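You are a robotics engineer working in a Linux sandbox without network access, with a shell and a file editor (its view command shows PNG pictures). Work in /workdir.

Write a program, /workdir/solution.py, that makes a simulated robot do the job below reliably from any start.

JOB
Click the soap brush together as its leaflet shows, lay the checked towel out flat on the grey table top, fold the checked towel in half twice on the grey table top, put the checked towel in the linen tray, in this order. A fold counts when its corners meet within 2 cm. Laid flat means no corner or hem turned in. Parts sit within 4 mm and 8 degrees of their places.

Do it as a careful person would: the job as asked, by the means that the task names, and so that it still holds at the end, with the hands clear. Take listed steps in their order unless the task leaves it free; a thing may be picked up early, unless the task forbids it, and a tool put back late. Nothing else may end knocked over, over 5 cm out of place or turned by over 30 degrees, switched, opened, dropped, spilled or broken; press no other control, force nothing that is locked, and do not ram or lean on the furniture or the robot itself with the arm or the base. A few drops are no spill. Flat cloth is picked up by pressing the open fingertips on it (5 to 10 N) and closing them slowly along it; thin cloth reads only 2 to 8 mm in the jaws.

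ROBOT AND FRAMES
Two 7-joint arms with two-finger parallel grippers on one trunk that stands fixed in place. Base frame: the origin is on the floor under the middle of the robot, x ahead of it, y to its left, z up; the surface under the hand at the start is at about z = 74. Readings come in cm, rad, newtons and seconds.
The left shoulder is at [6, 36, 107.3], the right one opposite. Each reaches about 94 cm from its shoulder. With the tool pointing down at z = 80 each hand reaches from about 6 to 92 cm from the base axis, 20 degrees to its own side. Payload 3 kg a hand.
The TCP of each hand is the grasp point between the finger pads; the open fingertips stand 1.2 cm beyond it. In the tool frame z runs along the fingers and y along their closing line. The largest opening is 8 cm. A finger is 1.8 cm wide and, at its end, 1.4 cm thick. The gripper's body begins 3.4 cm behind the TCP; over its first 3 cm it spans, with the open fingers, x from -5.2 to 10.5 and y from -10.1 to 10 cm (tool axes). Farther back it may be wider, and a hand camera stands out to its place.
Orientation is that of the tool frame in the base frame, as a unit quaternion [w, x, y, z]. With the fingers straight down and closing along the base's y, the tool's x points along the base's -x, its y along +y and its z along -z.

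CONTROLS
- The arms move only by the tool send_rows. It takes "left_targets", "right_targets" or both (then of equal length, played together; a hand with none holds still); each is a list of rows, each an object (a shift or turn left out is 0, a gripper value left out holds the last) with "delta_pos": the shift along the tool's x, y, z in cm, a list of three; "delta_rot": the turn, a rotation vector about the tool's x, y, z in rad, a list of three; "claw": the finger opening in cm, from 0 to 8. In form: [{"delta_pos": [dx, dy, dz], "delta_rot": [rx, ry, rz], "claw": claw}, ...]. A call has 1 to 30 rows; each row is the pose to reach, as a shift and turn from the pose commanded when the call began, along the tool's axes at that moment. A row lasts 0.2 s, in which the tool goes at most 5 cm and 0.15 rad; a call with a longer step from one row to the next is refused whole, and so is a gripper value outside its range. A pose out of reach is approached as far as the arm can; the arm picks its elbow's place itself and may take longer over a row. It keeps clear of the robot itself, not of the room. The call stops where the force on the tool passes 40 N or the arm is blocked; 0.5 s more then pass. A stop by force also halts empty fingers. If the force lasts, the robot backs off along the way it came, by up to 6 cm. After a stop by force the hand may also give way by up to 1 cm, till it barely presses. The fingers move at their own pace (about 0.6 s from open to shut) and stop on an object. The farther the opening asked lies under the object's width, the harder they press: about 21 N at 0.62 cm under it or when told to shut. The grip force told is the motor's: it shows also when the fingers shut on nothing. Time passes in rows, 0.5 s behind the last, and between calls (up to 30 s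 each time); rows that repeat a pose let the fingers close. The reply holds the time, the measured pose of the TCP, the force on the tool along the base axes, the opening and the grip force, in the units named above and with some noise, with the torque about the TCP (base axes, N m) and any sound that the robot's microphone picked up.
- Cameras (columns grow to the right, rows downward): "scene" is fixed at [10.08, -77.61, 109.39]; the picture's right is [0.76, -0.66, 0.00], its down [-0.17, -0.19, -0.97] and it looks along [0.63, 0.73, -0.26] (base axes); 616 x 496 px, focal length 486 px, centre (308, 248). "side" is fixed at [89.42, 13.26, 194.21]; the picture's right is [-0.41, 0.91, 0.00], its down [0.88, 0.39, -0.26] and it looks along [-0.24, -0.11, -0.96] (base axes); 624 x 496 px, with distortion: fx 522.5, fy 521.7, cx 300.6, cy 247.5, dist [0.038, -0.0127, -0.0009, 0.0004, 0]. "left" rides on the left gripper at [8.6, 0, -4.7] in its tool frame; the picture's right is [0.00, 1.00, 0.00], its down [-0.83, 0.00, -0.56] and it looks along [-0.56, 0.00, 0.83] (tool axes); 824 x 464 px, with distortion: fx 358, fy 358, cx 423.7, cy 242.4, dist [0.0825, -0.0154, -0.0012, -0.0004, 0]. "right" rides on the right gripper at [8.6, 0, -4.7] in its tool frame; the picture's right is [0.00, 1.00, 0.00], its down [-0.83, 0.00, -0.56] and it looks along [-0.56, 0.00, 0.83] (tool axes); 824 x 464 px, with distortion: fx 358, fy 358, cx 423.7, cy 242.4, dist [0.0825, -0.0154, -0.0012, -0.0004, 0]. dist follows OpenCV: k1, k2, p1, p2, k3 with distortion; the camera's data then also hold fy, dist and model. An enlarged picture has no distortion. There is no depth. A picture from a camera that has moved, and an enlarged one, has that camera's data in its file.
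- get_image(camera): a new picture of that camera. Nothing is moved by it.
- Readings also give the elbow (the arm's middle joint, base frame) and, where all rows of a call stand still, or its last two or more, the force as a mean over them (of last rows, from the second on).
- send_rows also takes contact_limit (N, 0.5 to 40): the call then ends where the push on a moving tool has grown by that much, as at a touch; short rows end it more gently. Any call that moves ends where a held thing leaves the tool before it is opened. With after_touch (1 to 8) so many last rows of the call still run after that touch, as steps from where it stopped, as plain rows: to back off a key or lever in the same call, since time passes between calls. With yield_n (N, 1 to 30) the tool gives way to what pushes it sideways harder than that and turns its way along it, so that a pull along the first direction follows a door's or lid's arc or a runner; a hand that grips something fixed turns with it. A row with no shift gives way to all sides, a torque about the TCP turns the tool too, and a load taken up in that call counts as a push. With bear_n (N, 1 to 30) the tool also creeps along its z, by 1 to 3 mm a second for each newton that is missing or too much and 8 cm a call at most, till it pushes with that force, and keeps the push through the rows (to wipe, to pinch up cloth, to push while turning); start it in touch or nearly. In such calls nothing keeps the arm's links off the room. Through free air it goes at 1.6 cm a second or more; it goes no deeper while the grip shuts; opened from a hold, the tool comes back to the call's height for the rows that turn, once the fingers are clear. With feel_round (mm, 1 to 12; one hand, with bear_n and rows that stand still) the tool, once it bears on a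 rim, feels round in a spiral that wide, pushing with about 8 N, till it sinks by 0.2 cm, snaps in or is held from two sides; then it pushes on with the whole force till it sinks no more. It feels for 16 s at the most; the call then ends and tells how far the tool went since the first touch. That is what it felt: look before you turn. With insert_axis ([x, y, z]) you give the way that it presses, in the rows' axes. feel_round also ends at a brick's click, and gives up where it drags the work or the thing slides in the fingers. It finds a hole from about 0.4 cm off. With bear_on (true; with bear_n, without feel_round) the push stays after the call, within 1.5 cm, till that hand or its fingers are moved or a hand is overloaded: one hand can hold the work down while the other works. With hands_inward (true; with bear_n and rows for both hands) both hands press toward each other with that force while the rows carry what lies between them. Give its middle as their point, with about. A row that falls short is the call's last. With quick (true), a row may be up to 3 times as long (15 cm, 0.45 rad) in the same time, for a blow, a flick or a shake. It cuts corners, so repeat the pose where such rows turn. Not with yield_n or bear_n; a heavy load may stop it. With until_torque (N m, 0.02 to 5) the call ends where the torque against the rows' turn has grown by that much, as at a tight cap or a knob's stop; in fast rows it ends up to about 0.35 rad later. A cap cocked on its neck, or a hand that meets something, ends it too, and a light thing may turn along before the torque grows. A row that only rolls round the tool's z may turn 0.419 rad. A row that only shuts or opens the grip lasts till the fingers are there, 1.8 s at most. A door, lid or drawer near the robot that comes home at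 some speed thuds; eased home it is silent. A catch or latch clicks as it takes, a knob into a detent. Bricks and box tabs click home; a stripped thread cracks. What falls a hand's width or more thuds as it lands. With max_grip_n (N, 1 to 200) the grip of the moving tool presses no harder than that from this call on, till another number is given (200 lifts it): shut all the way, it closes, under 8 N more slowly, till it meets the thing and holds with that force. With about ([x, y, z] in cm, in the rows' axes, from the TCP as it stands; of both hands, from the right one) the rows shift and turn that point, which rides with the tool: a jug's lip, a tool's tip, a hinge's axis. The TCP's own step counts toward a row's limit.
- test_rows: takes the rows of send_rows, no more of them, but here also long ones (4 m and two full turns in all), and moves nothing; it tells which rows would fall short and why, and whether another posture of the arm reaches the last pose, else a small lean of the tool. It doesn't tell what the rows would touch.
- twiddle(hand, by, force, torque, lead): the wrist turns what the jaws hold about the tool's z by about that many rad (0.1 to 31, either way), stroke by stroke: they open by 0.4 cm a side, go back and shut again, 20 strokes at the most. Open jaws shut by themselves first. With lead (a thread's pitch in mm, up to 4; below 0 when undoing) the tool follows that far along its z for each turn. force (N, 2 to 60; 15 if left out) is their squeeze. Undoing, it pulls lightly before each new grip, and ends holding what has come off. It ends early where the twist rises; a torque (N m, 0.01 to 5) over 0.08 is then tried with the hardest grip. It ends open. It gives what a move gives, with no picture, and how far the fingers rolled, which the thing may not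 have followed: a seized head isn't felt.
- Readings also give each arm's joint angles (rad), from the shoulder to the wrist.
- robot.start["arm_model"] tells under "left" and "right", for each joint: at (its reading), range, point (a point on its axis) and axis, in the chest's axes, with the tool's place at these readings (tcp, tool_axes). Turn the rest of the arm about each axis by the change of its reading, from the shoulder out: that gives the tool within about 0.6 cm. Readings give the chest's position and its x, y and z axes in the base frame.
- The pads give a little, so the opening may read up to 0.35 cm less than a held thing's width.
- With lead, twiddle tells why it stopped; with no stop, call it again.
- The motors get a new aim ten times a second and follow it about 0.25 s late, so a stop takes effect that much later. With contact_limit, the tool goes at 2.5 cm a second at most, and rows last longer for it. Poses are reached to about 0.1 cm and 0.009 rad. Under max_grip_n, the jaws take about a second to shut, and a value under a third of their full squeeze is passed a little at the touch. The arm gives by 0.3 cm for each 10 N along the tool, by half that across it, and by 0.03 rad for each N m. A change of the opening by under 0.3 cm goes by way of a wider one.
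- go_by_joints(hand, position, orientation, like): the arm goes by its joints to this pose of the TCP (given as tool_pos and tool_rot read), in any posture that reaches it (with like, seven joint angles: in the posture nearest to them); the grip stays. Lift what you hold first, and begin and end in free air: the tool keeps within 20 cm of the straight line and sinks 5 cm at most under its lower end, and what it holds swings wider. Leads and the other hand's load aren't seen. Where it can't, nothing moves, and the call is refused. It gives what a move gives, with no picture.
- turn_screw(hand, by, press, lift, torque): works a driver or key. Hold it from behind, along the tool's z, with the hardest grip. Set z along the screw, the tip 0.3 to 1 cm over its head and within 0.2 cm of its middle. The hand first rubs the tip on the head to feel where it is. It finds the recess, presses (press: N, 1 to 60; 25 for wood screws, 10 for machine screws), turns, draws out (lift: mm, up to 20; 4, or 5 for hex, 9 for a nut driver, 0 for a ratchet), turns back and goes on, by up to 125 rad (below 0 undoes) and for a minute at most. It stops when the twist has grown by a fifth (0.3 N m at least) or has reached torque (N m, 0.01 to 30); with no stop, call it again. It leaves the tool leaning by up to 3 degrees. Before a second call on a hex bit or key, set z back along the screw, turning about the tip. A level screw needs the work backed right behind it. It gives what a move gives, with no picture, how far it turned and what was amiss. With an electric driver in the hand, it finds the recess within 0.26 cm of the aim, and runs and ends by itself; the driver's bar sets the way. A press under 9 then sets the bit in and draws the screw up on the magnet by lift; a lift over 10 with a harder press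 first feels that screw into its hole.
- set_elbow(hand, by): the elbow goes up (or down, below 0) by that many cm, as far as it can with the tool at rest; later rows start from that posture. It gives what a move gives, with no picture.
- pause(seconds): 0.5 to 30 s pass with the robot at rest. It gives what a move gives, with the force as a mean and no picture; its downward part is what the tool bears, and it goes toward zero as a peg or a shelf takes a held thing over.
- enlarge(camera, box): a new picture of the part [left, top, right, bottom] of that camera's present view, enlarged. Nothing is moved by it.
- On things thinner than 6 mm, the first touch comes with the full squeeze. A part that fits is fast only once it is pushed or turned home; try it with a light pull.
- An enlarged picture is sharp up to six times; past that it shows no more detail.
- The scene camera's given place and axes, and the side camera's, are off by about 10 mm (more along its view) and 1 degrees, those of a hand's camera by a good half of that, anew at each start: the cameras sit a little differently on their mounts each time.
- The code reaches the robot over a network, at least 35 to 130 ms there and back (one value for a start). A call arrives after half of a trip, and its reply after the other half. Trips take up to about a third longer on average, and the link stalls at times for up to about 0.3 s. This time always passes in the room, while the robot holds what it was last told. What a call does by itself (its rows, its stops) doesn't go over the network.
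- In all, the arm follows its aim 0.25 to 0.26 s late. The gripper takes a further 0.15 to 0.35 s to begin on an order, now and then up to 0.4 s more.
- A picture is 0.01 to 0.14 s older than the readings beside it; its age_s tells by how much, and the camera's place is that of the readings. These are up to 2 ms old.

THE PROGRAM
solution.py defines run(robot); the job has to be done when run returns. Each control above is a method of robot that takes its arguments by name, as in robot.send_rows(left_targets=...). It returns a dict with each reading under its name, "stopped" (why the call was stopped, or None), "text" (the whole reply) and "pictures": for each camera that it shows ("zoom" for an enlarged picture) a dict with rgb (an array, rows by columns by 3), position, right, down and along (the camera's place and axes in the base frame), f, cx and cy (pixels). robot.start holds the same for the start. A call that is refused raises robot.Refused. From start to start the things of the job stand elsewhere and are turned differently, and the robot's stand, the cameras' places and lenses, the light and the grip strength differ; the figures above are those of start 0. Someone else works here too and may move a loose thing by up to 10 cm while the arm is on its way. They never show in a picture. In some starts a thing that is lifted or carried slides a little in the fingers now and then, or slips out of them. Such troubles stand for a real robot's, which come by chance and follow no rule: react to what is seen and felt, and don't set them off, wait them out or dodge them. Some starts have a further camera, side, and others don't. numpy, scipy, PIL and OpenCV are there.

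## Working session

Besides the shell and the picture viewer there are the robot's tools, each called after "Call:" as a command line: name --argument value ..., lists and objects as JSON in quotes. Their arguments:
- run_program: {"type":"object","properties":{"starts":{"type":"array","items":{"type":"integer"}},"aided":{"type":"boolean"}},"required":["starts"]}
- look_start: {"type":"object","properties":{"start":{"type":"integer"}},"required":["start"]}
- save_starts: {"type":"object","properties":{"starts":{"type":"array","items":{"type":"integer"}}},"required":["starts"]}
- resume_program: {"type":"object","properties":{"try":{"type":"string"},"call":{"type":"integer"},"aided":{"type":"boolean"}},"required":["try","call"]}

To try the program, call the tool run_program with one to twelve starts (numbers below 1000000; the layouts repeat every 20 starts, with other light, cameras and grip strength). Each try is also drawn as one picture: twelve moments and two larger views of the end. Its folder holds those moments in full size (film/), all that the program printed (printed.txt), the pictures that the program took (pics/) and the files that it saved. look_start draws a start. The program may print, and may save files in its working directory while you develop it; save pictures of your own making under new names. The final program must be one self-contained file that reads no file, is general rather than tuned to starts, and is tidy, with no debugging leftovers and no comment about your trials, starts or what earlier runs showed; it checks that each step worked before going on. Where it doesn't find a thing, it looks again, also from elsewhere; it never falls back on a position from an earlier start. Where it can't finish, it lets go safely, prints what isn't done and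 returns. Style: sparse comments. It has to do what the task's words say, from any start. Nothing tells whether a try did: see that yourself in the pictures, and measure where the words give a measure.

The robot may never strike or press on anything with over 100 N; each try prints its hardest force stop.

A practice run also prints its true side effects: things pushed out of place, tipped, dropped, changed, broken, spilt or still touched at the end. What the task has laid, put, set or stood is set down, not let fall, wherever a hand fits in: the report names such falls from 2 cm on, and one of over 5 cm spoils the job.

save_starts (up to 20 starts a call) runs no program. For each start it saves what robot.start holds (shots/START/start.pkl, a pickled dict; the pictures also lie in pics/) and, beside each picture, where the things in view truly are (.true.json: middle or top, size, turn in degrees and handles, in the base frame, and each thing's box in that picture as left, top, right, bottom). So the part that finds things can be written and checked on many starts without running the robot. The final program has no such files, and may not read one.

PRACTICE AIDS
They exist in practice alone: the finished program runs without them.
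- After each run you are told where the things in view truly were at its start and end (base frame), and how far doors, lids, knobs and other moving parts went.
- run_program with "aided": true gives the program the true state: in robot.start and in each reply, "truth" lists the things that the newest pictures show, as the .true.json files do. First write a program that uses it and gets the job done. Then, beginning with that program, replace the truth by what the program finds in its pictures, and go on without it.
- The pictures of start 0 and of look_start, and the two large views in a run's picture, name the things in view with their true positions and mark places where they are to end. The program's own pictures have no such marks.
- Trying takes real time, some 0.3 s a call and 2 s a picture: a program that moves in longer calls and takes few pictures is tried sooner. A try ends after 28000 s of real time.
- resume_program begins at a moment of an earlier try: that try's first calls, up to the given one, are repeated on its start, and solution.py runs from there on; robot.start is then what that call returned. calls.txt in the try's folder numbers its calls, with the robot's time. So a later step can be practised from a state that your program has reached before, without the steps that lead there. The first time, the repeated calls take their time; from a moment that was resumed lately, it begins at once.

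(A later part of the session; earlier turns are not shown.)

```bash
cd /workdir && cat src/a_base.py && cat dev.py loop.py full.py exp2.py ed.py seq.py tw.sh
```

```text
import contextlib
import functools
import itertools
import math

import cv2
import numpy as np
from scipy import interpolate, ndimage, optimize
from scipy.spatial.transform import Rotation

HANDS = ("left", "right")
OTHER = {"left": "right", "right": "left"}
SIDE = {"left": 1.0, "right": -1.0}
DOWN = np.diag([-1.0, 1.0, -1.0])
UP = np.array([0.0, 0.0, 1.0])
TABLE = 74.0
TIP = 1.2
ARM_LENGTH, ARM_FOLDED, WRIST_OFFSET, WRIST_BACK = 71.9, 21.4, 8.8, 20.7
WRIST_PLAY = 2.7
EASY_POSTURE = [0.0, 0.2, 0.0, 1.8, 0.0, 1.6, 0.0]
CAMERA, CAMERA_AXIS = np.array([8.6, 0.0, -4.7]), np.array([-0.563, 0.0, 0.826])


class Failed(Exception):
    """A step could not be done."""


class Lost(Exception):
    """A thing is not where it was seen, or not held as planned; the step can be tried again."""


class Missed(Lost):
    """The fingers shut on nothing."""


def unit(v):
    v = np.asarray(v, float)
    return v / np.maximum(np.linalg.norm(v, axis=-1, keepdims=True), 1e-9)


def dist(a, b):
    return float(np.linalg.norm(np.asarray(a, float) - np.asarray(b, float)))


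def at(xy, z):
    return np.array([xy[0], xy[1], z], float)


def heading(angle):
    return np.array([math.cos(angle), math.sin(angle)])


def bearing(v):
    return math.atan2(v[1], v[0])


def left_of(v):
    return np.array([-v[1], v[0]])


def frame(angle):
    """Columns: the direction at this bearing and the one to its left."""
    return np.column_stack([heading(angle), left_of(heading(angle))])


def lattice(xs, ys, zs):
    return np.array(list(itertools.product(xs, ys, zs)), float)


def circle(radius, z, count=48):
    return np.array([at(radius * heading(a), z) for a in np.arange(count) * 2 * math.pi / count])


def resampled(path, run, steps):
    return np.column_stack([np.interp(steps, run, c) for c in path.T])


def lengths_along(path):
    return np.concatenate([[0], np.cumsum(np.linalg.norm(np.diff(path, axis=0), axis=1))])


def wrap(angle, period=2 * math.pi):
    return (angle + period / 2) % period - period / 2


def turn(vector):
    return Rotation.from_rotvec(np.asarray(vector, float)).as_matrix()


def rotvec(matrix):
    return Rotation.from_matrix(matrix).as_rotvec()


def down(yaw=0.0, pitch=0.0):
    """Fingers down, turned by yaw; a positive pitch swings the tips ahead."""
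    return turn([0, 0, yaw]) @ turn([0, -pitch, 0]) @ DOWN


class Arms:
    """Moves both hands to poses given in the base frame."""

    def __init__(self, robot):
        self.robot = robot
        self.last = robot.start
        self.heard = ""
        chest = np.array(robot.start["chest position"], float)
        self.shoulder = {h: chest + robot.start["arm_model"][h]["point"][0] for h in HANDS}

    def pos(self, hand):
        return np.array(self.last[hand + "_tool_pos"], float)

    def rot(self, hand):
        w, x, y, z = self.last[hand + "_tool_rot"]
        return Rotation.from_quat([x, y, z, w]).as_matrix()

    def pose(self, hand):
        return self.pos(hand), self.rot(hand)

    def width(self, hand):
        return float(self.last[hand + "_gripper_width"])

    def force(self, hand):
        return np.array(self.last.get(hand + "_mean force", self.last[hand + "_contact_force"]), float)

    def extent(self, hand, position, rotation):
        """The distance from the shoulder to the wrist at this pose."""
        arm = np.asarray(position, float) - WRIST_BACK * rotation[:, 2] - self.shoulder[hand]
        along = arm @ rotation[:, 2]
        return math.hypot(along, math.sqrt(max(arm @ arm - along ** 2, 0)) - WRIST_OFFSET)

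    def slack(self, hand, position, rotation):
        """How far the arm is from being stretched or folded at this pose."""
        extent = self.extent(hand, position, rotation)
        return min(ARM_LENGTH - extent, extent - ARM_FOLDED)

    def leaned(self, hand, position, rotation, spare=2.0):
        """The pose with the tool leaned outward or inward just enough to reach it."""
        axis = unit(np.cross(np.asarray(position, float) - self.shoulder[hand], UP))
        axis *= 1 if self.extent(hand, position, rotation) > ARM_LENGTH / 2 else -1
        for lean in np.arange(0, 1.1, 0.03):
            tilted = turn(lean * axis) @ rotation
            if self.slack(hand, position, tilted) > spare:
                break
        return np.asarray(position, float), tilted

    def wrist(self, hand, position, yaw):
        """How far the last joint is from the middle of its range when the tool is turned to this yaw."""
        return wrap(yaw - bearing(position[:2] - self.shoulder[hand][:2]) + SIDE[hand] * math.pi / 4)

    def way(self, hand, start, end):
        """The poses from one to another, turning the way round that the wrist allows."""
        ends = []
        for position, rotation in (start, end):
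            tilt = unit(np.cross(-UP, rotation[:, 2])) * math.acos(np.clip(-rotation[2, 2], -1, 1))
            yaw = bearing(-(turn(-tilt) @ rotation)[:, 0])
            ends.append(np.array([*position, *tilt, self.wrist(hand, position, yaw) - self.wrist(hand, position, 0)]))

        def pose(share):
            v = ends[0] + share * (ends[1] - ends[0])
            return v[:3], turn(v[3:6]) @ down(v[6])

        return pose

    def send(self, rows, **options):
        """Plays rows of (position, rotation, opening or None); returns why they stopped, if they did."""
        count = max(len(r) for r in rows.values())
        for first in range(0, count, 30):
            targets = {}
            for hand, poses in rows.items():
                p0, r0 = self.pose(hand) if first == 0 else poses[first - 1][:2]
                targets[hand + "_targets"] = out = []
                for p, r, claw in poses[first:first + 30]:
                    out.append({"delta_pos": (r0.T @ (p - p0)).tolist(), "delta_rot": rotvec(r0.T @ r).tolist()})
                    if claw is not None:
                        out[-1]["claw"] = float(np.clip(claw, 0, 8))
            self.last = self.robot.send_rows(**targets, **options)
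            self.heard += str(self.last.get("heard", ""))
            if self.last["stopped"]:
                return self.last["stopped"]
            if "bear_n" not in options and any(dist(r[:first + 30][-1][0], self.pos(h)) > 1.5 for h, r in rows.items()):
                return "the hand fell short of its aim"
        return None

    def move(self, *legs, speed=22.0, spin=0.7, claw=None, hold=0, **options):
        """Each leg maps hands to a position or to (position, rotation); the legs run one after another."""
        hands = [h for h in HANDS if any(h in leg for leg in legs)]
        now = {h: self.pose(h) for h in hands}
        rows = {h: [] for h in hands}
        for leg in legs:
            goal = dict(now)
            for h, g in leg.items():
                goal[h] = (np.asarray(g[0], float), g[1]) if isinstance(g, tuple) else (np.asarray(g, float), now[h][1])
            ways = {h: self.way(h, now[h], goal[h]) for h in hands}
            seconds = 0.01
            for way in ways.values():
                for (p0, r0), (p1, r1) in itertools.pairwise(map(way, np.linspace(0, 1, 7))):
                    seconds = max(seconds, 6 * dist(p0, p1) / speed, 6 * np.linalg.norm(rotvec(r0.T @ r1)) / spin)
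            steps = math.ceil(seconds / 0.2)
            for h in hands:
                rows[h] += [(*ways[h](k / steps), (claw or {}).get(h)) for k in range(1, steps + 1)]
            now = goal
        return self.send({h: r + [r[-1]] * hold for h, r in rows.items()}, **options)

    def go(self, hand, *stops, claw=None, **options):
        return self.move(*({hand: s} for s in stops), claw={hand: claw}, **options)

    def grip(self, hands, *openings, **options):
        return self.send({h: [(*self.pose(h), w) for w in openings] for h in hands}, **options)

    def unwind(self, hand, position, rotation):
        """Goes to a pose by the joints, if the arm fell short of it or is wound up at the shoulder."""
        joints = self.last[hand + "_joint angles"]
        if abs(joints[0]) > 1.3 or abs(joints[2]) > 0.7 or dist(self.pos(hand), position) > 3:
            with contextlib.suppress(self.robot.Refused):
                self.last = self.robot.go_by_joints(hand=hand, position=position.tolist(), like=EASY_POSTURE,
                                                    orientation=np.roll(Rotation.from_matrix(rotation).as_quat(), 1).tolist())

    def wait(self, seconds):
        self.last = self.robot.pause(seconds=seconds)
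import sys,glob,time,pickle,json
for _f in sorted(glob.glob('/workdir/src/*.py')):
    exec(compile(open(_f).read(),_f,'exec'))
np.set_printoptions(precision=2,suppress=True,linewidth=200)
T0=time.time()
def truth(r):
    return {t['name']:t for t in r.get('truth',[])}
def log(A,tag,hands=HANDS):
    r=A.last
    extra=[l for l in r['text'].split('\n') if not l.startswith(('left_','right_','chest','time','left joints','right joints'))]
    print(f"[{time.time()-T0:.0f}|{r['time']}] {tag}", *(f"{h[0]}:{r[h+'_tool_pos']} w{r[h+'_gripper_width']} g{r[h+'_grip_force']} F{A.force(h)}" for h in hands), [e[:150] for e in extra] or '')
def pj(c,p):
    d=np.array(p)-c['position']; z=d@c['along']
    return c['cx']+c['f']*(d@c['right'])/z, c['cy']+c['f']*(d@c['down'])/z, z
def zoom(robot,cam,p,half,c=None):
    c=c or robot.get_image(camera=cam)['pictures'][cam]
    u,v,z=pj(c,p); h=half*c['f']/z
    H,W=c['rgb'].shape[:2]
    return robot.enlarge(camera=cam,box=[int(max(0,u-h)),int(max(0,v-h)),int(min(W,u+h)),int(min(H,v+h))])
import builtins,os
_LOG=open('log.txt','a',buffering=1) if '/runs/' in os.getcwd() else sys.stdout
def print(*a,**k): builtins.print(*a,file=_LOG,**k)
def tw(r):
    t=truth(r).get('checked towel')
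    return t and (t['own_corners'],t['lies_open'])
def loadpic(f):
    d=json.load(open(f[:-4]+'.json')); d['rgb']=cv2.imread(f)[:,:,::-1].copy(); return d

CAM=np.array([8.6,0,-4.7]); ALONG=np.array([-0.563,0,0.826])
def viewpose(target,d,yaw,pitch,roll=0):
    R=turn([roll,0,0])@down(yaw,pitch)
    return (np.array(target)-d*(R@ALONG)-R@CAM,R)
_N=[0]
def snap(A,h,tag,box=None,mount=None):
    r=A.robot.get_image(camera=h) if box is None else A.robot.enlarge(camera=h,box=box)
    p=r['pictures'][h if box is None else 'zoom']; _N[0]+=1
    os.makedirs('d',exist_ok=True); n=f'd/{_N[0]:03d}_{tag}_{h}'
    cv2.imwrite(n+'.png',p['rgb'][:,:,::-1])
    d={k:(v.tolist() if hasattr(v,'tolist') else v) for k,v in p.items() if k!='rgb'}
    d['last']={k:v for k,v in A.last.items() if k.startswith(('left_','right_'))}; d['truth']=r.get('truth')
    json.dump(d,open(n+'.json','w'))
    TR.update(truth(r))
    return View(p,mount)
TR={}

class Spy:
    """wraps robot: logs every call, saves pictures with truth"""
    def __init__(s,robot): s.r=robot; s.start=robot.start; s.Refused=robot.Refused; s.last=robot.start; s.n=0; TR.update(truth(robot.start))
    def __getattr__(s,name):
        f=getattr(s.r,name)
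        def call(**k):
            import inspect
            s.n+=1; r=f(**k); TR.update(truth(r))
            who=[fr.function for fr in inspect.stack(0)[1:7] if fr.function not in('send','move','go','grip','carry','look','run','<module>','_run_code','_run_module_as_main','wrapped','g')][:2]
            if 'left_tool_pos' in r:
                s.last=r
                hs=[h for h in HANDS if h+'_targets' in k] or HANDS
                extra=[l[:110] for l in r['text'].split('\n') if not l.startswith(('left_','right_','chest','time','left joints','right joints'))]
                extra=['touch' if 'as much as was asked' in e else e for e in extra]
                print(f"{s.n} [{time.time()-T0:.0f}|{r['time']}] {'<'.join(who)}", *(f"{h[0]}:{np.round(r[h+'_tool_pos'],1).tolist()} w{r[h+'_gripper_width']} g{r[h+'_grip_force']:.0f} F{np.round(r[h+'_contact_force']).astype(int).tolist()}".replace(', ',',') for h in hs), *extra)
            for cam,p in r.get('pictures',{}).items():
                os.makedirs('d',exist_ok=True); n=f"d/{s.n:03d}_{('rep' if who[0]=='own' else who[-1]) if who else 'run'}_{k['camera']}"
                cv2.imwrite(n+'.png',p['rgb'][:,:,::-1])
                d={a:(v.tolist() if hasattr(v,'tolist') else v) for a,v in p.items() if a!='rgb'}
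                d['last']={a:v for a,v in s.last.items() if a.startswith(('left_','right_'))}; d['truth']=r.get('truth')
                json.dump(d,open(n+'.json','w')); CUR[0]=n
                if tw(r) and 'towel' in SHOW and tw(r)!=CUR[1]: print('     truth',str(tw(r)).replace(', ',',')); CUR[1]=tw(r)
            return r
        return call
CUR=['d/000',None]; SHOW={'towel'}
def drawcloth(c):
    im=c.plan.rgb[:,:,::-1].copy(); im[~c.plan.seen]//=2
    for p in c.plan.pixel(c.outline[::4]): cv2.circle(im,tuple(np.int32(p).tolist()),0,(255,0,255),-1)
    for k in c.corners():
        a,b=(tuple(np.int32(c.plan.pixel(p)).tolist()) for p in (k.place,k.place+3*k.inward))
        cv2.line(im,a,b,(0,0,255),1); cv2.putText(im,f'{k.flaw:.1f}',a,0,0.5,(255,0,0),2)
    return im
def hook():
    ci=Cloth.__init__
    def wrapped(self,plan,*a,**k):
        ci(self,plan,*a,**k); im=drawcloth(self)
        if len(self.outline)>100:
            h=Sheet(self.outline); print(f'     sheet mid {h.middle} L{h.lengths} W{h.widths} rag {h.ragged:.1f} blunt {h.blunt.round(1)} area {self.area:.0f}')
        if 'checked towel' in TR:
            for i,p in enumerate(TR['checked towel']['own_corners']):
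                q=tuple(np.int32(plan.pixel(plan.view.slide(p,plan.z))).tolist()); cv2.circle(im,q,5,(0,255,255),1); cv2.putText(im,str(i),(q[0]-16,q[1]+14),0,0.5,(0,255,255),2)
        cv2.imwrite(CUR[0]+'_plan.jpg',im)
        np.savez_compressed(CUR[0]+'_plan.npz',rgb=plan.rgb,seen=plan.seen,origin=plan.origin,cell=plan.cell,z=plan.z,eye=plan.view.eye)
    Cloth.__init__=wrapped
def TrueSite():
    tb=TR['grey table top']['top']; t=TR['linen tray']; tray=(np.array(t.get('top',t.get('centre'))[:2]),math.radians(t['yaw']+90))
    t=TR['soap brush leaflet']; a=math.radians(t['yaw']+90)
    s=Site(tb[0]-30.75,tb[1]+48,tray,(np.array(t['centre'][:2])-9.9*heading(a),a))
    t=TR['ring rest']; s.rest=(np.array(t['centre'][:2]),math.radians(t['yaw']+90))
    for n,t in TR.items():
        if n in('brush dish','bristle head','soap chamber','push top'): s.posts[n]=(np.array(t['centre'][:2]),max(t['size'][:2])/2,t['foot_top_z'][1]-74)
    return s
def xcal(A,E):
    V=[E.look(h) for h in HANDS]
    A.move({h:at(A.pos(h),108) for h in HANDS})
    for x,y,d,yaw,pitch,roll in [(78,12,60,0.3,0.3,0),(68,0,50,0.9,0.0,0.15),(64,0,50,-0.3,-0.45,0.55),(58,18,50,-0.6,-0.8,0.15),(52,26,56,0,-0.55,0),(70,22,62,0,-0.35,0)]:
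        A.move({h:viewpose([x,SIDE[h]*y,74],d,-SIDE[h]*yaw,pitch,-SIDE[h]*roll) for h in HANDS},hold=1)
        V+=[E.look(h) for h in HANDS]
    E.mounts,P=fit_mounts(V,HANDS*7); print('mounts',E.mounts); pickle.dump(E.mounts,open(f'/workdir/cache/m{NUM}.pkl','wb'))
def sidepic(robot,p,half=28):
    return zoom(robot,'scene',p,half,robot.r.get_image(camera='scene')['pictures']['scene'])
< truncated lines 326-333 >
...n.load(open('/workdir/cache/leaf.json')).get(str(NUM%20),{}))
    hook(); R=Spy(robot)
    if 'arm_model' not in robot.start or 'left' not in robot.start.get('pictures',{}) or 'right' not in robot.start.get('pictures',{}):
        st=dict(R.pause(seconds=0.5)); st['arm_model']=pickle.load(open(f'/workdir/shots/{NUM%20}/start.pkl','rb'))['arm_model']
        st['pictures']={h:R.get_image(camera=h)['pictures'][h] for h in HANDS}; R.start=st
    A=Arms(R); E=Eyes(R,A); f=f'/workdir/cache/m{NUM}.pkl'
    if os.path.exists(f): E.mounts=pickle.load(open(f,'rb'))
    elif cal: xcal(A,E)
    return R,A,E
def guarded(f):
    def run(robot):
        global T0; T0=time.time()
        try: f(robot)
        except Exception: print(traceback.format_exc()[-900:])
    return run
def clear_parts(A):
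    """dev: shove everything that is in the towel's way to the left edge"""
    S=TrueSite(); lim=S.tray[0][1]+13+48
    for name,z,w in (('push top',1.5,6),('soap chamber',2.6,8),('bristle head',4.2,6),('brush dish',2.3,4)):
        p,r,top=S.posts[name]
        if p[1]-r>lim+3: continue
        c=lattice(S.front+np.arange(5,34),S.left-np.arange(r+0.5,14),(74,)); ok=S.gaps(c,(name,))>r+1.5
        to=c[np.argmax(c[:,1]-100*~ok-0.01*abs(c[:,0]-p[0]))][:2]; off=np.array([-3.7*(r>4),0])
        rot=A.leaned('left',at(max(p,to,key=lambda q:q[0])+off,74+z+8),down(-1.57))[1]
        A.go('left',(at(p+off,86),rot),at(p+off,74+z),claw=w); A.grip(['left'],0,max_grip_n=25)
        A.go('left',at(p+off,80+z),at(to+off,80+z),at(to+off,74+z)); A.grip(['left'],min(w,A.width('left')+1.5)); A.go('left',at(to+off,86))
        TR[name]['centre'][:2]=to.tolist(); S.posts[name]=(to,r,top)
def own(R):
    R.get_image(camera='scene'); return np.array(TR['checked towel']['own_corners'])
def variant():
    n=int(open('/workdir/cache/n').read()); open('/workdir/cache/n','w').write(str(n+1)); print('VARIANT',n); return n
def spread():
    C=np.array(TR['checked towel']['own_corners'])[:,:2]
    return f"01 {C[1]-C[0]} 32 {C[2]-C[3]} 30 {C[0]-C[3]} 21 {C[1]-C[2]} max {max(dist(a,b) for a in C for b in C):.1f}"
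def traced(obj,*names):
    for n in names:
        def g(*a,f=getattr(obj,n),n=n,**k):
            v=f(*a,**k); print('   ',n,'->',v); return v
        setattr(obj,n,g)
DEBUG={}
def loadview(f,mounts=None):
    d=loadpic(f); d={k:(np.array(v) if isinstance(v,list) and k!='truth' else v) for k,v in d.items()}
    L=d['last']; hand=min(HANDS,key=lambda h:dist(L[h+'_tool_pos'],d['position']))
    class FA(Arms):
        def __init__(s): s.last=L
    class FR:
        def get_image(s,camera): return {'pictures':{camera:d}}
    E=Eyes.__new__(Eyes); E.arms=FA(); E.robot=FR(); E.mounts=mounts or {h:np.zeros(6) for h in HANDS}
    v=E.look(hand); v.hand=hand; v.truth={t['name']:t for t in d['truth'] or []}; v.arms=E.arms; return v
def surveyed(n):
    d=f"/workdir/runs/0{22 if n<10 else 23}_start{n}"; fs=sorted(glob.glob(d+'/d/*xcal*.png'))
    V=[loadview(f) for f in fs]; c=f'/workdir/cache/sv{n}.pkl'
    if not os.path.exists(c): pickle.dump(fit_mounts(V,[v.hand for v in V]),open(c,'wb'))
    M,P=pickle.load(open(c,'rb')); import lay; T=lay.layout(n); T.update(json.load(open('/workdir/cache/leaf.json')).get(str(n),{}))
    for v in V: v.remount(M[v.hand]); T.update(v.truth)
    return V,M,P,T
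def DEBUG_PRINT(*a): print('   >',*(round(float(v),2) if isinstance(v,(float,np.floating)) else v for v in a))
def brush_truth(R):
    for c in('left','scene'): R.get_image(camera=c)
    d=np.array(TR['brush dish']['centre']); ok=True; out=[]
    for n,z in(('bristle head',76.95),('brush seal',77.9),('soap chamber',80.4),('push top',82.95)):
        e=np.array(TR[n]['centre'])-at(d,z); ok&=np.linalg.norm(e)<0.33 and min(TR[n]['tilt'],180-TR[n]['tilt'])<5; out.append(f"{e.round(2).tolist()}/{TR[n]['tilt']}")
    print('RES brush',ok,d,*out)
def begin(robot):
    import lay
    TR.update(lay.layout(NUM)); hook(); R=Spy(robot); A=Arms(R); E=Eyes(R,A); S,V=survey(A,E)
    pickle.dump(E.mounts,open(f'/workdir/cache/m{NUM}.pkl','wb')); return R,A,E,S,V
def save_site(S):
    pickle.dump(dict(front=S.front,left=S.left,tray=S.tray,leaflet=S.leaflet,rest=S.rest,dish=S.posts.get(DISH)),open(f'/workdir/cache/site{NUM}.pkl','wb'))
def load_site():
    d=pickle.load(open(f'/workdir/cache/site{NUM}.pkl','rb')); S=Site(d['front'],d['left'],d['tray'],d['leaflet']); S.rest=d['rest']; S.posts={DISH:d['dish']}; return S
def DEBUG_STAGE(stage,h,T):
    t=TR.get('checked towel'); out=''
    if t:
        C=np.array(t['own_corners']); out=f"open {t['lies_open']}"; m=max(dist(a,b) for a in C for b in C)
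        if t['lies_open']>0.85: out+=f" dg {57.4-dist(C[0,:2],C[2,:2]):.1f}/{57.4-dist(C[1,:2],C[3,:2]):.1f}"
        if m<7 or 0.24<t['lies_open']<0.33 and m<16: out+=f" SPREAD {m:.1f} x{(C[:,0]-C[:,0].mean()).round(1)} y{(C[:,1]-C[:,1].mean()).round(1)}"
        elif dist(C[0],C[1])+dist(C[2],C[3])<12: out+=f" PAIRS {'L01' if C[0,1]>C[2,1] else 'L23'} {(C[1]-C[0])[:2].round(1)} {(C[2]-C[3])[:2].round(1)}"
    neat=f"mid{(h.middle-T.room).round(0)} L{h.lengths.round(1)} W{h.widths.round(1)} r{h.ragged:.1f} b{h.blunt.max():.1f} a{h.area/47/33:.3f}" if h.ragged<3.5 and h.blunt.max()<4.5 else ''
    print(f"STAGE {stage} @{CUR[0][2:].split('_')[0]} {neat} {out}")
    if time.time()-T0>DEBUG.get('limit',1e9): raise Failed('time is up')
    if stage==2 and T.floor(h.middle): print('RES TRAY',((h.corners-T.site.tray[0])@frame(T.site.tray[1])).round(1).tolist())
    return -1 if stage==2 and T.floor(h.middle) and DEBUG.get('loop') else stage
import random
random.seed(NUM)
DEBUG['coin']=lambda: True
def _fold():
    v=random.choice(DEBUG.get('folds',[(-0.7,5,3.5,0.6)])); DEBUG_PRINT('fold',*v); return v
DEBUG['fold']=_fold
DEBUG['pic']=lambda:None; DEBUG['watch']=lambda p:None
def watching(T):
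    A=T.arms; P=[0]
    def watch(p): P[0]=at(p,74); A.go('left',A.leaned('left',np.array([T.site.front-3,p[1]+32,84]),down(-1.57,0.72)),claw=8)
    DEBUG['watch']=watch; DEBUG['pic']=lambda:T.eyes.look('left',P[0]+lattice((-5,7),(-3,3),(-4,4)))
def _jut():
    v=random.choice(DEBUG.get('juts',[2.7])); DEBUG_PRINT('JUT',v); return v
DEBUG['jut']=_jut

def _off():
    v=random.choice(DEBUG.get('offs',[0])); DEBUG_PRINT('OFF',v); return v
def _slack(before,n=[0]):
    n[0]=0 if before==2 else n[0]+(before<0); return 0.7*(n[0]>9)
DEBUG.update(off=_off,grip=15,juts=[1.8],slack=_slack)
DEBUG.update(depth=2.2,juts=[1.6],offs=[-0.3],pic=lambda *h:None)
def filming(R,A):
    DEBUG['pic']=lambda *hs: sidepic(R,np.mean([A.pos(h) for h in hs],0)-[0,0,12*(len(hs)-1)],9+24*(len(hs)-1))
exec(open('/workdir/dev.py').read())
@guarded
def run(robot):
    SHOW.clear(); R,A,E,S,V=begin(robot); B=Brush(A,E,S); T=Towel(A,E,S); DEBUG.update(limit=1100,loop=True,depth=1.9,slack=lambda b:0)
    DEBUG['pic']=lambda *hs: len(hs)==2 and A.pos('left')[2]>100 and sidepic(R,np.mean([A.pos(h) for h in hs],0)-[0,0,12],33)
    B.assemble(V,T.spot(0,LONG/2)); save_site(S); print('RES calls',R.n); SHOW.add('towel')
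    T.sight_tray(); T.choose_room(); print('RES room',T.room.round())
    T.stow(); print('RES DONE')
exec(open('/workdir/dev.py').read())
@guarded
def run(robot):
    SHOW.clear(); R,A,E,S,V=begin(robot); B=Brush(A,E,S); T=Towel(A,E,S)
    B.assemble(V,T.spot(0,LONG/2)); save_site(S); print('RES calls',R.n); SHOW.add('towel')
    T.sight_tray(); T.choose_room(); print('RES room',T.room.round())
    T.stow(); print('RES DONE')
def look(T,tag,where=None):
    c=T.find(T.room if where is None else where); h=Sheet(c.outline); DEBUG_STAGE(tag,h,T); return c,h
def layers(axis=np.array([1.,0])):
    C=np.array(TR['checked towel']['own_corners']); m=C[:,:2].mean(0)
    print('   > along',((C[:,:2]-m)@axis).round(1),'across',((C[:,:2]-m)@left_of(axis)).round(1),'z',C[:,2]-74,'max',round(max(dist(a,b) for a in C for b in C),1))
def tow(R,T,pack,nip,lead,high,L=17,parts=3):
    A=T.arms; hand='right'; middle,angle=T.site.tray
    C=pack.corners[np.argmax(pack.corners@[1,-1])]; d=unit(C-pack.middle); along,depth,op=nip
    p0=C-depth*d; t0=bearing(d); t1=angle-math.atan2(16.5,23.5); p1=middle+(14.3-depth)*heading(t1)
    q0,q1=p0-L*d,p1-L*heading(t1); ctrl=np.array([q0,q0+4*d,q1-lead*heading(t1),q1])
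    T.pinch({hand:T.stance(hand,p0,t0+math.pi,along,op,-1.2)},clear=3)
    legs=[]
    for k in np.linspace(0,1,25)**1.3:
        q=np.array([(1-k)**3,3*k*(1-k)**2,3*k*k*(1-k),k**3])@ctrl; t=unit(np.array([(1-k)**2,2*k*(1-k),k*k])@np.diff(ctrl,axis=0)); p=q+L*t
        z=np.interp(((p-middle)@frame(angle))[1],[15,24],[high,1.5])
        legs.append({hand:T.holding(hand,p,z,bearing(-t),('tray',))})
    print('   >',[l[hand][0].round().tolist() for l in legs[::3]])
    for part in np.array_split(np.arange(len(legs)),parts):
        T.carry(*(legs[i] for i in part),speed=10); sidepic(R,A.pos(hand)+[-8,8,-3],22)
    T.carry({hand:T.holding(hand,p+t,1.6,bearing(-t),('tray',))},speed=8); T.release([hand],3)
    look(T,'t',middle); layers()
def scoopwatch(R,T,strip):
    A=T.arms; strip=T.jut(strip); crease=strip.edge(1); brink=np.array([T.site.front-MARGIN,crease[1]]); hand='left'; print('   > on table',crease[0]-brink[0])
    A.go('right',A.leaned('right',np.array([brink[0]-9,brink[1]-21,79]),down(1.15,0.95)),claw=8)
    pic=lambda: T.eyes.look('right',at(brink,74)+lattice((-4,4),(-2,2),(-4,4)))
    for i,(a,z,t) in enumerate(SCOOP):
        T.carry({hand:T.slanted(hand,brink+[a,0],z,t,8)},claw={hand:8},speed=22 if i<3 else 6)
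        if i in(3,4,5,6,8): pic()
    A.send({hand:[(*T.slanted(hand,brink+[a,0],z,t,w),w) for w in np.linspace(7.5,0,13)]},max_grip_n=16); A.move(T.rise([hand],2)); pic(); print('   > w',A.width(hand))
def turnover(R,T,sheet,inset=1.3,wipe=3.0,tilt=0.55,jut=1.9):
    A=T.arms; ends=dict(zip(HANDS,sheet.corners[[0,3]])); mid=sheet.corners[[0,3]].mean(0); half=min(LONG,sheet.lengths[0]+3)/2
    S,shifts={},{}
    for h in HANDS:
        S[h]=T.stance(h,ends[h]+4.3*sheet.ahead-3.8*SIDE[h]*sheet.left,bearing(sheet.ahead),False,3.0)
        shifts[h]=np.array([T.site.front-MARGIN-jut,mid[1]+SIDE[h]*half])-ends[h]
    T.touch(S,4); T.slide({h:[(k*shifts[h],3) for k in np.linspace(0.1,1,10)] for h in HANDS},4)
    c,s=look(T,'j')
    T.take_jutting({h:p[1]-SIDE[h]*inset for h,p in zip(HANDS,s.corners[[0,3]])},(0.07,1))
    span=T.span()-0.6; brink=T.site.front-T.room[0]
    T.carry(T.both(brink+1,span,8,tilt=0.4),T.both(brink+6,span,25),T.both(brink+2,span,38),T.both(brink-6,span,38),hold=2)
    sidepic(R,at(T.spot(brink-6,0),95),30)
    T.carry(*(T.both(a,span,z,tilt=t) for a,z,t in ((brink-6,22,0),(-10,12,0),(4,5,0.3),(10,3.5,tilt),(14,1.2,tilt))),speed=16)
    sidepic(R,A.pos('right'),12)
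    T.release(HANDS,2.0)
    if wipe: A.move({h:A.pos(h)+[wipe,0,0] for h in HANDS},speed=6)
    return look(T,'f')
def diag():
    C=np.array(TR['checked towel']['own_corners']); D=lambda a,b:round(dist(C[a,:2],C[b,:2]),1); print('   > diag',D(0,2),D(1,3),'sides',D(0,1),D(1,2),D(2,3),D(3,0),'z',C[:,2]-74)
def iron(R,T,sheet,k,light=2.5,hard=12,depth=4.2,op=0.5):
    A=T.arms; hand=HANDS[k//2]; other=OTHER[hand]; inward=unit(-SIDE[hand]*sheet.left+sheet.ahead*(1 if k in(0,3) else -1)); c=sheet.corners[k]
    S={hand:T.stance(hand,c+depth*inward,bearing(inward),False,op),other:T.stance(other,c+31*inward,bearing(inward),False,6)}
    T.touch(S,light); A.grip([hand],None,None,bear_n=light,bear_on=True)
    T.slide({other:[(s*inward,6) for s in np.linspace(0.5,depth+2.5,12)]},hard); log(A,'   > drawn')
    c,h=look(T,'i'); diag(); return h
def stress(R,T,sheet,kind,n,grip=15):
    A=T.arms
    for i in range(n):
        C=np.array(TR['checked towel']['own_corners'])[[1,3],:2]; S={}; out={}
        for p in C:
            k=np.linalg.norm(sheet.corners-p,axis=1).argmin(); hand=HANDS[k//2]; u,v=-SIDE[hand]*sheet.left,sheet.ahead*(1 if k in(0,3) else -1); c=sheet.corners[k]+np.random.normal(0,0.25,2); out[hand]=-unit(u+v)
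            if i%2: u,v=v,u
            S[hand]=T.stance(hand,c+4.5*u+1.5*v,bearing(v),False,3.8) if kind=='H' else T.stance(hand,c+1.7*(u+v),bearing(u+v),False,4.5)
        S={h:s for h,s in S.items() if s}
        T.touch(S,6); A.grip(S,None,0,0,bear_n=6,max_grip_n=grip); w=[A.width(h) for h in S]
        home={h:A.pos(h) for h in S}
        A.move({h:A.leaned(h,home[h]+at(-4*out[h],12),A.rot(h),0.8) for h in S},hold=2,max_grip_n=grip); print('   > w',w,[(A.width(h),A.last[h+'_grip_force']) for h in S])
        A.move({h:A.leaned(h,home[h]+at(0.5*out[h],1),S[h][1],0.3) for h in S}); A.grip(S,4); c,sheet=look(T,kind); diag()
    return sheet
import re
class F:
    def __init__(s,n): s.p='/workdir/src/'+n+'.py'; s.s=open(s.p).read()
    def __enter__(s): return s
    def __exit__(s,t,*a):
        if t is None: open(s.p,'w').write(s.s)
    def r(s,a,b,n=1):
        assert a in s.s,a; s.s=s.s.replace(a,b,n)
    def m(s,name,new,ind='    '):
        m=re.search(r'^'+ind+'def '+name+r'\(.*?\n(?=\n+ {0,%d}\S|\Z)'%len(ind),s.s,re.S|re.M); assert m,name
        s.s=s.s[:m.start()]+new.lstrip('\n')+s.s[m.end()+(0 if new else 1):]
import sys,glob,re
# compact per-start sequence: action -> result
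for d in sorted(glob.glob(f'runs/{sys.argv[1]}_start{sys.argv[2] if len(sys.argv)>2 else "*"}')):
    L=open(d+'/log.txt').read().split('\n'); out=[]; act=[]; t=''
    for l in L:
        m=re.match(r'\d+ \[(\d+)\|',l)
        if m: t=m[1]
        if l.startswith('   > '):
            w=l[5:].split()
            k={'hang':'U','smooth':'sm','skim':'sk','renew':'rn','turn':'TO','lay':'lay'+''.join(x[0] for x in w[1:]),'LOST':'!'+' '.join(w[1:])[:22],'comb':'cb','hem':'hem','shift':'sh'}.get(w[0])
            if k and (not act or act[-1]!=k): act.append(k)
        if l.startswith('STAGE'):
            s=re.match(r'STAGE (\S+) @(\d+)',l); b=re.search(r' b(\S+) a(\S+)',l); o=re.search(r'open (\S+)',l); dg=re.search(r'dg (\S+)/(\S+)',l); sp=re.search(r'SPREAD (\S+)',l)
            r=f"{'+'.join(act)}@{s[2]}"+(f" S{s[1]}" if s[1]!='-1' else '')+(f" sp{sp[1]}" if sp else '')
            if s[1] in('-1','0') and not sp: r+=(f" a{b[2][:4]} b{b[1]}" if b else f" o{o[1]}" if o else '')+(f" d{max(float(dg[1]),float(dg[2]))}" if dg else '')
            out.append(r); act=[]
        if re.match(r'RES (brush False|DONE)|.*Error|.*Failed:',l) and 'time is up' not in l: out.append(l[:80])
    print('==',d[5:],t,'|',' ; '.join(out).replace('a0.','a.').replace('o0.','o.'))
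#!/bin/bash
cd /workdir; for d in runs/$1_start${2:-*}; do echo "== $d $(tail -12 $d/log.txt | grep -oE '\[[0-9]+\|[0-9.]+\]' | tail -1)"; sed -n '/RES room/,$p' $d/log.txt | grep -E "^STAGE|^RES|   > |Error|Failed:|reach|passed its|other arm|unwind" | sed -E 's/^([0-9]+) \[[^]]*\] ([a-z_<]*).*(out of reach|passed its limit|other arm).*/\1 \2 \3/; s/^([0-9]+) .*(unwind).*/\1 \2/; s/np.float64//g; s/(\.[0-9])[0-9]{3,}/\1/g; s/pinched //; s/corner \[/c[/; s/^   > //; s/\. / /g; s/\.\]/]/g; s/passed its limit/40N/' | tr -s ' ' | tr '\n' ';' | sed 's/STAGE/\n S/g'; echo; done
```

```bash
cd /workdir && cat src/e_cloth.py src/c_site.py; ./tw.sh 158 113; ./tw.sh 158 115;  ./tw.sh 158 117
```

```text
LONG, SHORT = 47.0, 33.0
DIAGONAL = math.atan2(SHORT, LONG)
# Flat, folded once and folded twice: the range of lengths and of widths, the least area and the bluntest corner.
SHAPES = (((45.9, 48.5), (32.2, 34.2), 0.984 * LONG * SHORT, 0.75),
          ((45.0, 48.8), (15.5, 17.5), 0.48 * LONG * SHORT, 1.15),
          ((22.0, 24.9), (15.5, 18.0), 0.24 * LONG * SHORT, 1.2))
EMPTY, ONE_PLY, ANY_PLIES, TWO_PLIES = 0.07, 0.225, (0.11, 1.7), (0.17, 0.7)
JUT, TILT, SQUEEZE = 1.6, 0.66, 16
# The lower fingertip's way under jutting cloth: its place from the table's edge, its height, and the way the hand
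# tilts. It tilts sideways first, since the wrist would else come to its stop.
SCOOP = ((-7, 8, 1.2), (-6, 1, 0.5), (-3, -2.6, 0), (-0.6, -3.0, 0), (-0.7, -0.4, 0), (-0.2, 0.6, 0), (0.5, 1.3, 0))
SHARP = SHAPES[0][3]
ROUNDS = 120


class Corner:
    """A convex point of the towel's outline."""

    def __init__(self, place, inward, flaw):
        self.place, self.inward, self.flaw = place, inward, flaw


def cloth_layers(rgb, seen, cell):
    """The masks of the green stripes in a picture and of the whole checked cloth."""
    light, green, warm = tones(rgb)
    if not seen.any():
        return seen, seen
    plain = seen & (np.abs(warm - np.median(warm[seen & (np.abs(warm) < 0.45)])) < 0.15)
    green = green - np.percentile(green[plain], 20)
    warm = warm - np.median(warm[plain])
    stripes = opened(seen & (green > 0.045) & (warm < 0.2) & (warm > -0.15 - 1.5 * green), 1)
    away = clearance(stripes) * cell
    table = plain & (away > 3.0)
    for _ in range(3):
        lift = light - spread_over(light, table, 3 / cell)
        table &= lift > -0.06
    even = np.hypot(*np.gradient(blur(light, 1.2))) < 0.016
    table = ndimage.binary_propagation(table & even, mask=even)
    white = plain & (away < 3.0) & (lift > 0.1) & ~table
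    white &= light - spread_over(light, white & closed(stripes, 1.5 / cell), 2 / cell) > -1.2 * lift
    white = opened(white, 1)
    white &= ndimage.binary_propagation(stripes, mask=white | (away < 0.35))
    pieces = blobs(closed(stripes | white, 1.5 / cell))
    if not pieces:
        return stripes, np.zeros_like(seen)
    return stripes, ndimage.binary_fill_holes(max(pieces, key=lambda m: (m & stripes).sum()))


def weave(plan):
    """Positive where the stripes in a plan run less than half a right angle to the left of straight ahead."""
    dx, dy = np.gradient(tones(plan.rgb, 2.0)[1])
    slope = (dx + 1j * dy)[plan.seen]
    return -np.angle(-(slope ** 4 / (np.abs(slope) ** 2 + 1e-12)).sum()) / 4


class Cloth:
    """The towel as it shows in a plan of the table."""

    def __init__(self, plan):
        self.plan = plan
        self.stripes, self.mask = cloth_layers(plan.rgb, plan.seen, plan.cell)
        self.area = self.mask.sum() * plan.cell ** 2
        self.outline = np.zeros((0, 2))
        if self.area > 20:
            contours, _ = cv2.findContours(self.mask.astype(np.uint8), cv2.RETR_EXTERNAL, cv2.CHAIN_APPROX_NONE)
            ring = ndimage.gaussian_filter1d(plan.place(max(contours, key=len)[:, 0]), 1.5, axis=0, mode="wrap")
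            run = lengths_along(ring)
            self.outline = resampled(ring, run, np.arange(0, run[-1], 0.1))
            self.middle = plan.xy[self.mask].mean(0)

    def corners(self):
        """The outline's points; the flaw tells how far each is from a square corner with straight sides."""
        ring = self.outline
        if len(ring) < 150:
            return []
        sides = {n: [np.arctan2(*(np.roll(ring, s * n, 0) - ring).T[::-1]) for s in (1, -1)] for n in (12, 25, 45)}
        angle = {n: (a - b) % (2 * math.pi) for n, (a, b) in sides.items()}
        hidden = self.plan.sample(clearance(~np.pad(self.plan.seen[1:-1, 1:-1], 1)), ring) * self.plan.cell < 1.0
        found = []
        for i in np.flatnonzero((angle[25] == ndimage.minimum_filter1d(angle[25], 35, mode="wrap"))
                                & (angle[25] < 2.5) & ~hidden):
            bent = sum(abs(wrap(sides[12][k][i] - sides[45][k][i])) for k in (0, 1))
            found.append(Corner(ring[i], heading(sides[45][1][i] + angle[45][i] / 2),
                                abs(angle[25][i] - 1.65) + 0.7 * bent))
        return found


class Sheet:
    """The quadrilateral that fits an outline: corners near left, far left, far right, near right."""

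    def __init__(self, outline):
        self.outline = outline
        box = cv2.boxPoints(cv2.minAreaRect(outline.astype(np.float32))).astype(float)
        along = unit(max(box[1] - box[0], box[2] - box[1], key=np.linalg.norm))
        axes = frame(wrap(bearing(along) - math.pi / 2, math.pi))
        box = np.array([box[np.argmax(box @ axes @ signs)] for signs in ((-1, 1), (1, 1), (1, -1), (-1, -1))])
        self.corners = np.array([self.corner(outline, box[i], box[i - 1], box[i - 3]) for i in range(4)])
        a, b, c, d = self.corners
        self.middle = self.corners.mean(0)
        self.left = unit(a + b - c - d)
        self.ahead = -left_of(self.left)
        self.lengths, self.widths = np.array([dist(a, d), dist(b, c)]), np.array([dist(a, b), dist(d, c)])
        self.area = cv2.contourArea(outline.astype(np.float32))
        ring = self.corners.astype(np.float32)
        self.ragged = max(abs(cv2.pointPolygonTest(ring, tuple(map(float, p)), True)) for p in outline[::3])
        self.blunt = np.array([np.linalg.norm(outline - p, axis=1).min() for p in self.corners])

    def edge(self, way, left=0.0):
        """The point of the far (1) or near (-1) long side that lies so far to the left of the middle."""
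        along, across = ((self.outline - self.middle) @ np.column_stack([self.left, self.ahead])).T
        ends = self.corners[[1, 2] if way > 0 else [0, 3]].mean(0) - self.middle
        reach = np.median(across[np.argsort(np.abs(along - left) + LONG * (way * across < 0))[:30]])
        return self.middle + (left + ends @ self.left) * self.left + reach * self.ahead

    def fits(self, lengths, widths, area, blunt, slack):
        """Whether it is a neat oblong of such a size."""
        sizes = [(v, lengths) for v in self.lengths] + [(v, widths) for v in self.widths]
        return (all(low - slack < v < high + slack for v, (low, high) in sizes)
                and self.area > area - 20 * slack and self.ragged < 1.5 + slack and self.blunt.max() < blunt + slack)

    @staticmethod
    def corner(outline, place, *neighbours):
        """Where the two edges that run into a corner of the bounding box meet."""
        axes = np.array([unit(n - place) for n in neighbours])
        local = (outline - place) @ axes.T
        inset = np.zeros(2)
        for k in (0, 1):
            edge = local[(local[:, 1 - k] > 2.5) & (local[:, 1 - k] < 8) & (local[:, k] < 2.5), k]
            inset[k] = np.median(edge) if len(edge) else 0.0
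        return place + inset @ axes


TRAY_HALF, TRAY_RIM, TRAY_FLOOR = np.array([15.25, 11.25]), 2.8, 0.6
MARGIN = 1.3
REST_HALF, REST_HEIGHT = np.array([3.7, 2.2]), 0.7
LEAFLET_HALF, LEAFLET_HEIGHT, LEAFLET_LEAN = 21.0, 26.5, math.radians(30)
HAND_BODY = np.vstack([lattice((-3.2, 0, 3.2), np.linspace(-10.1, 10.1, 7), (-3.4, -10)),
                       lattice((-5.2,), (-4, 0, 4), (-4, -9)),
                       lattice((7, 10.5), (-1.6, 1.6), (-3.4, -8)),
                       lattice((-5, 5), (-5, 5), (-15, -22))])


def box_gap(excess):
    """The distance from a box, given how far a point lies beyond each pair of its faces."""
    return np.linalg.norm(np.maximum(excess, 0), axis=-1) + np.minimum(excess.max(-1), 0)


class Site:
    """The table and what stands on it. Boxes are (middle, bearing), posts are (middle, radius, height)."""

    def __init__(self, front, left, tray, leaflet):
        self.front, self.left, self.tray, self.leaflet = front, left, tray, leaflet
        self.brink = front - MARGIN
        self.rest = None
        self.posts = {}

    def on_table(self, xy):
        return (xy[..., 0] > self.front - 0.6) & (xy[..., 1] < self.left + 0.6)

    def gaps(self, points, but=()):
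        """Each point's distance from the nearest thing on the table."""
        xy, height = points[..., :2], points[..., 2:] - TABLE
        excess = [np.concatenate([np.linalg.norm(xy - place, axis=-1, keepdims=True) - radius, height - top], -1)
                  for name, (place, radius, top) in self.posts.items() if name not in but]
        for name, box, half, top in (("tray", self.tray, TRAY_HALF, TRAY_RIM), ("rest", self.rest, REST_HALF, REST_HEIGHT)):
            if box and name not in but:
                excess.append(np.concatenate([np.abs((xy - box[0]) @ frame(box[1])) - half, height - top], -1))
        local = (xy - self.leaflet[0]) @ frame(self.leaflet[1])
        face = height * math.sin(LEAFLET_LEAN) - local[..., :1] * math.cos(LEAFLET_LEAN)
        excess.append(np.concatenate([face, np.abs(local[..., 1:]) - LEAFLET_HALF, height - LEAFLET_HEIGHT], -1))
        return np.min([box_gap(e) for e in excess], axis=0)

    def room_for(self, position, rotation, opening, but=()):
        """The hand's distance from the things on the table, and that of its body from the table."""
        fingers = np.vstack([lattice((-0.9, 0.9), (-opening / 2 - 1.4, 0, opening / 2 + 1.4), (TIP,)),
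                             lattice((-1, 1), (-opening / 2 - 2.8, opening / 2 + 2.8), (-2,))])
        body = HAND_BODY @ rotation.T + position
        return min(self.gaps(np.vstack([body, fingers @ rotation.T + position]), but).min(), body[:, 2].min() - TABLE)

    def screen(self, view):
        """Hides the leaflet and the posts in a view."""
        for place, radius, top in self.posts.values():
            view.hide(at(place, TABLE) + np.vstack([circle(radius + 0.6, 0), circle(min(radius, 2.7) + 0.6, top)]))
        back = LEAFLET_HEIGHT * math.tan(LEAFLET_LEAN)
        view.hide(np.array([at(self.leaflet[0] + frame(self.leaflet[1]) @ [x, side * (LEAFLET_HALF + 0.7)], TABLE + z)
                            for x, z in ((-0.5, 0), (20, 0), (back - 0.5, LEAFLET_HEIGHT + 0.7)) for side in (-1, 1)]))
        return view
== runs/158_start113 
RES room [61 -4];
 S -1 @120 open 0.24;l 0.21;128 unwind;hang l 47.65;134 unwind;c[ 6 -1] 0.4 0.5;r 0.29;hang r 51.4;c[ 14 -19] 1.6 0.24;LOST no corner could be taken;154 unwind;
 S -1 @156 open 0.29;l 0.24;hang l 32.65;c[-3 -1] 0.5 0.18;r 0.19;hang r 54.55;183 peek<take_corner other arm;c[0 5] -1.5 0.67;LOST no corner could be taken;185 let_go<stow other arm;188 unwind;
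 S -1 @190 open 0.42;l 0.54;hang l 32.5;c[ 1 -2] 1.5 0.8;LOST no corner could be taken;
 S -1 @207 open 0.34;l 0.83;hang l 48.85;c[-2 -0] 0.6 0.26;r 0.18;hang r 55.45;234 peek<take_corner other arm;c[5 6] -1.8 1.02;LOST no corner could be taken;239 unwind;
 S -1 @241 open 0.34;l 0.3;hang l 45.55;c[ 1 -4] 1.1 0.27;r 0.28;265 unwind;hang r 50.5;271 unwind;c[-1 -3] -1.1 1.04;l 0.22;283 unwind;hang l 50.65;289 unwind;c[ 3 -5] 0.8 0.38;r 0.29;301 unwind;hang r 49.6;307 unwind;c[-2 -3] -0.6 0.46;l 0.03;c[-1 3] -0.3 0.76;l 0.17;331 unwind;332 unwind;hang l 55.45;337 unwind;c[ 1 -3] 1.1 0.58;r 0.36;span 51.44;weave -25.0 -10.0;358 unwind;c[ 7 -4] 0.2 0.41;r 0.18;span 44.45;376 unwind;
 S 0 @378 mid[-2 -0] L[47 46.9] W[33.1 33.3] r0.5 b0.5 a1.005 open 0.99 dg -0.7/1.2;<run_path>.Failed: time is up;
== runs/158_start115 
RES room [61 -2];
 S -1 @125 open 0.24;l 0.38;133 unwind;hang l 38.05;139 unwind;c[3 4] 0.6 0.16;r 0.2;hang r 55.45;154 peek<take_corner other arm;c[-2 3] -0.4 0.39;156 touch<drag other arm;LOST the hand fell short of its aim;160 unwind;
 S -1 @162 open 0.28;l 0.4;hang l 43.3;c[ 7 -8] 1.6 0.57;LOST no corner could be taken;
 S -1 @179 open 0.27;l 0.93;187 unwind;188 unwind;hang l 55.45;LOST the towel slipped out;193 unwind;
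 S -1 @198 mid[ -8 -10] L[18.1 15.1] W[14.9 16.8] r3.0 b3.9 a0.156 open 0.15;l 0.42;206 unwind;hang l 26.65;c[ 4 16] -0.5 0.11;r 0.28;hang r 50.05;c[-4 -8] 0.3 0.13;l 0.24;239 unwind;hang l 52.3;245 unwind;c[ 3 -3] 1.4 0.61;LOST no corner could be taken;
 S -1 @250 open 0.28;l 0.6;hang l 39.55;c[3 4] -0.1 0.17;r 0.32;274 unwind;275 unwind;hang r 50.35;281 unwind;c[2 7] -1.2 0.19;l 0.28;hang l 49.75;c[ 3 -3] 1.5 0.63;LOST no corner could be taken;301 unwind;
 S -1 @303 open 0.34;l 0.38;hang l 49.6;c[-2 -2] 1.2 0.08;r 0.22;hang r 55.45;330 peek<take_corner other arm;corner None None None;LOST no corner could be taken;332 let_go<stow other arm;335 unwind;
 S -1 @337 open 0.31;<run_path>.Failed: time is up;
== runs/158_start117 
RES room [65 -2];
 S -1 @130 open 0.2;l 0.46;138 unwind;hang l 35.05;144 unwind;c[5 1] 0.8 0.22;r 0.21;hang r 55.45;c[-2 4] -0.7 0.32;161 touch<drag other arm;LOST the hand fell short of its aim;162 let_go<stow other arm;165 unwind;
 S -1 @167 open 0.3;l 0.37;hang l 44.5;c[ 3 -2] 0.6 1.08;r 0.19;191 unwind;hang r 55.45;c[-3 -1] -0.0 0.27;l 0.17;hang l 52.6;211 peek<take_corner other arm;c[ 7 -4] 1.2 0.63;213 touch<drag other arm;LOST the hand fell short of its aim;217 unwind;
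 S -1 @219 open 0.32;l 0.25;hang l 40.9;c[ 5 -2] 0.1 0.3;r 0.15;hang r 51.85;c[16 -2] -1.9 0.93;LOST no corner could be taken;251 unwind;
 S -1 @253 open 0.35;r 0.24;261 unwind;hang r 32.35;267 unwind;c[ 1 -2] -0.4 0.22;l 0.17;hang l 55.45;corner None None None;LOST no corner could be taken;
 S -1 @288 open 0.3;l 0.23;hang l 49.0;corner None None None;LOST no corner could be taken;304 unwind;
 S -1 @306 open 0.29;r 0.28;314 unwind;hang r 25.0;320 unwind;c[-1 -2] -0.1 0.18;l 0.18;332 unwind;hang l 55.45;337 unwind;c[-1 -6] 1.2 0.82;r 0.27;span 52.47;weave 32.0 -6.0;358 unwind;c[2 0] -0.2 0.5;l 0.21;span 44.63;376 unwind;
 S -1 @378 open 0.49;<run_path>.Failed: time is up;
```

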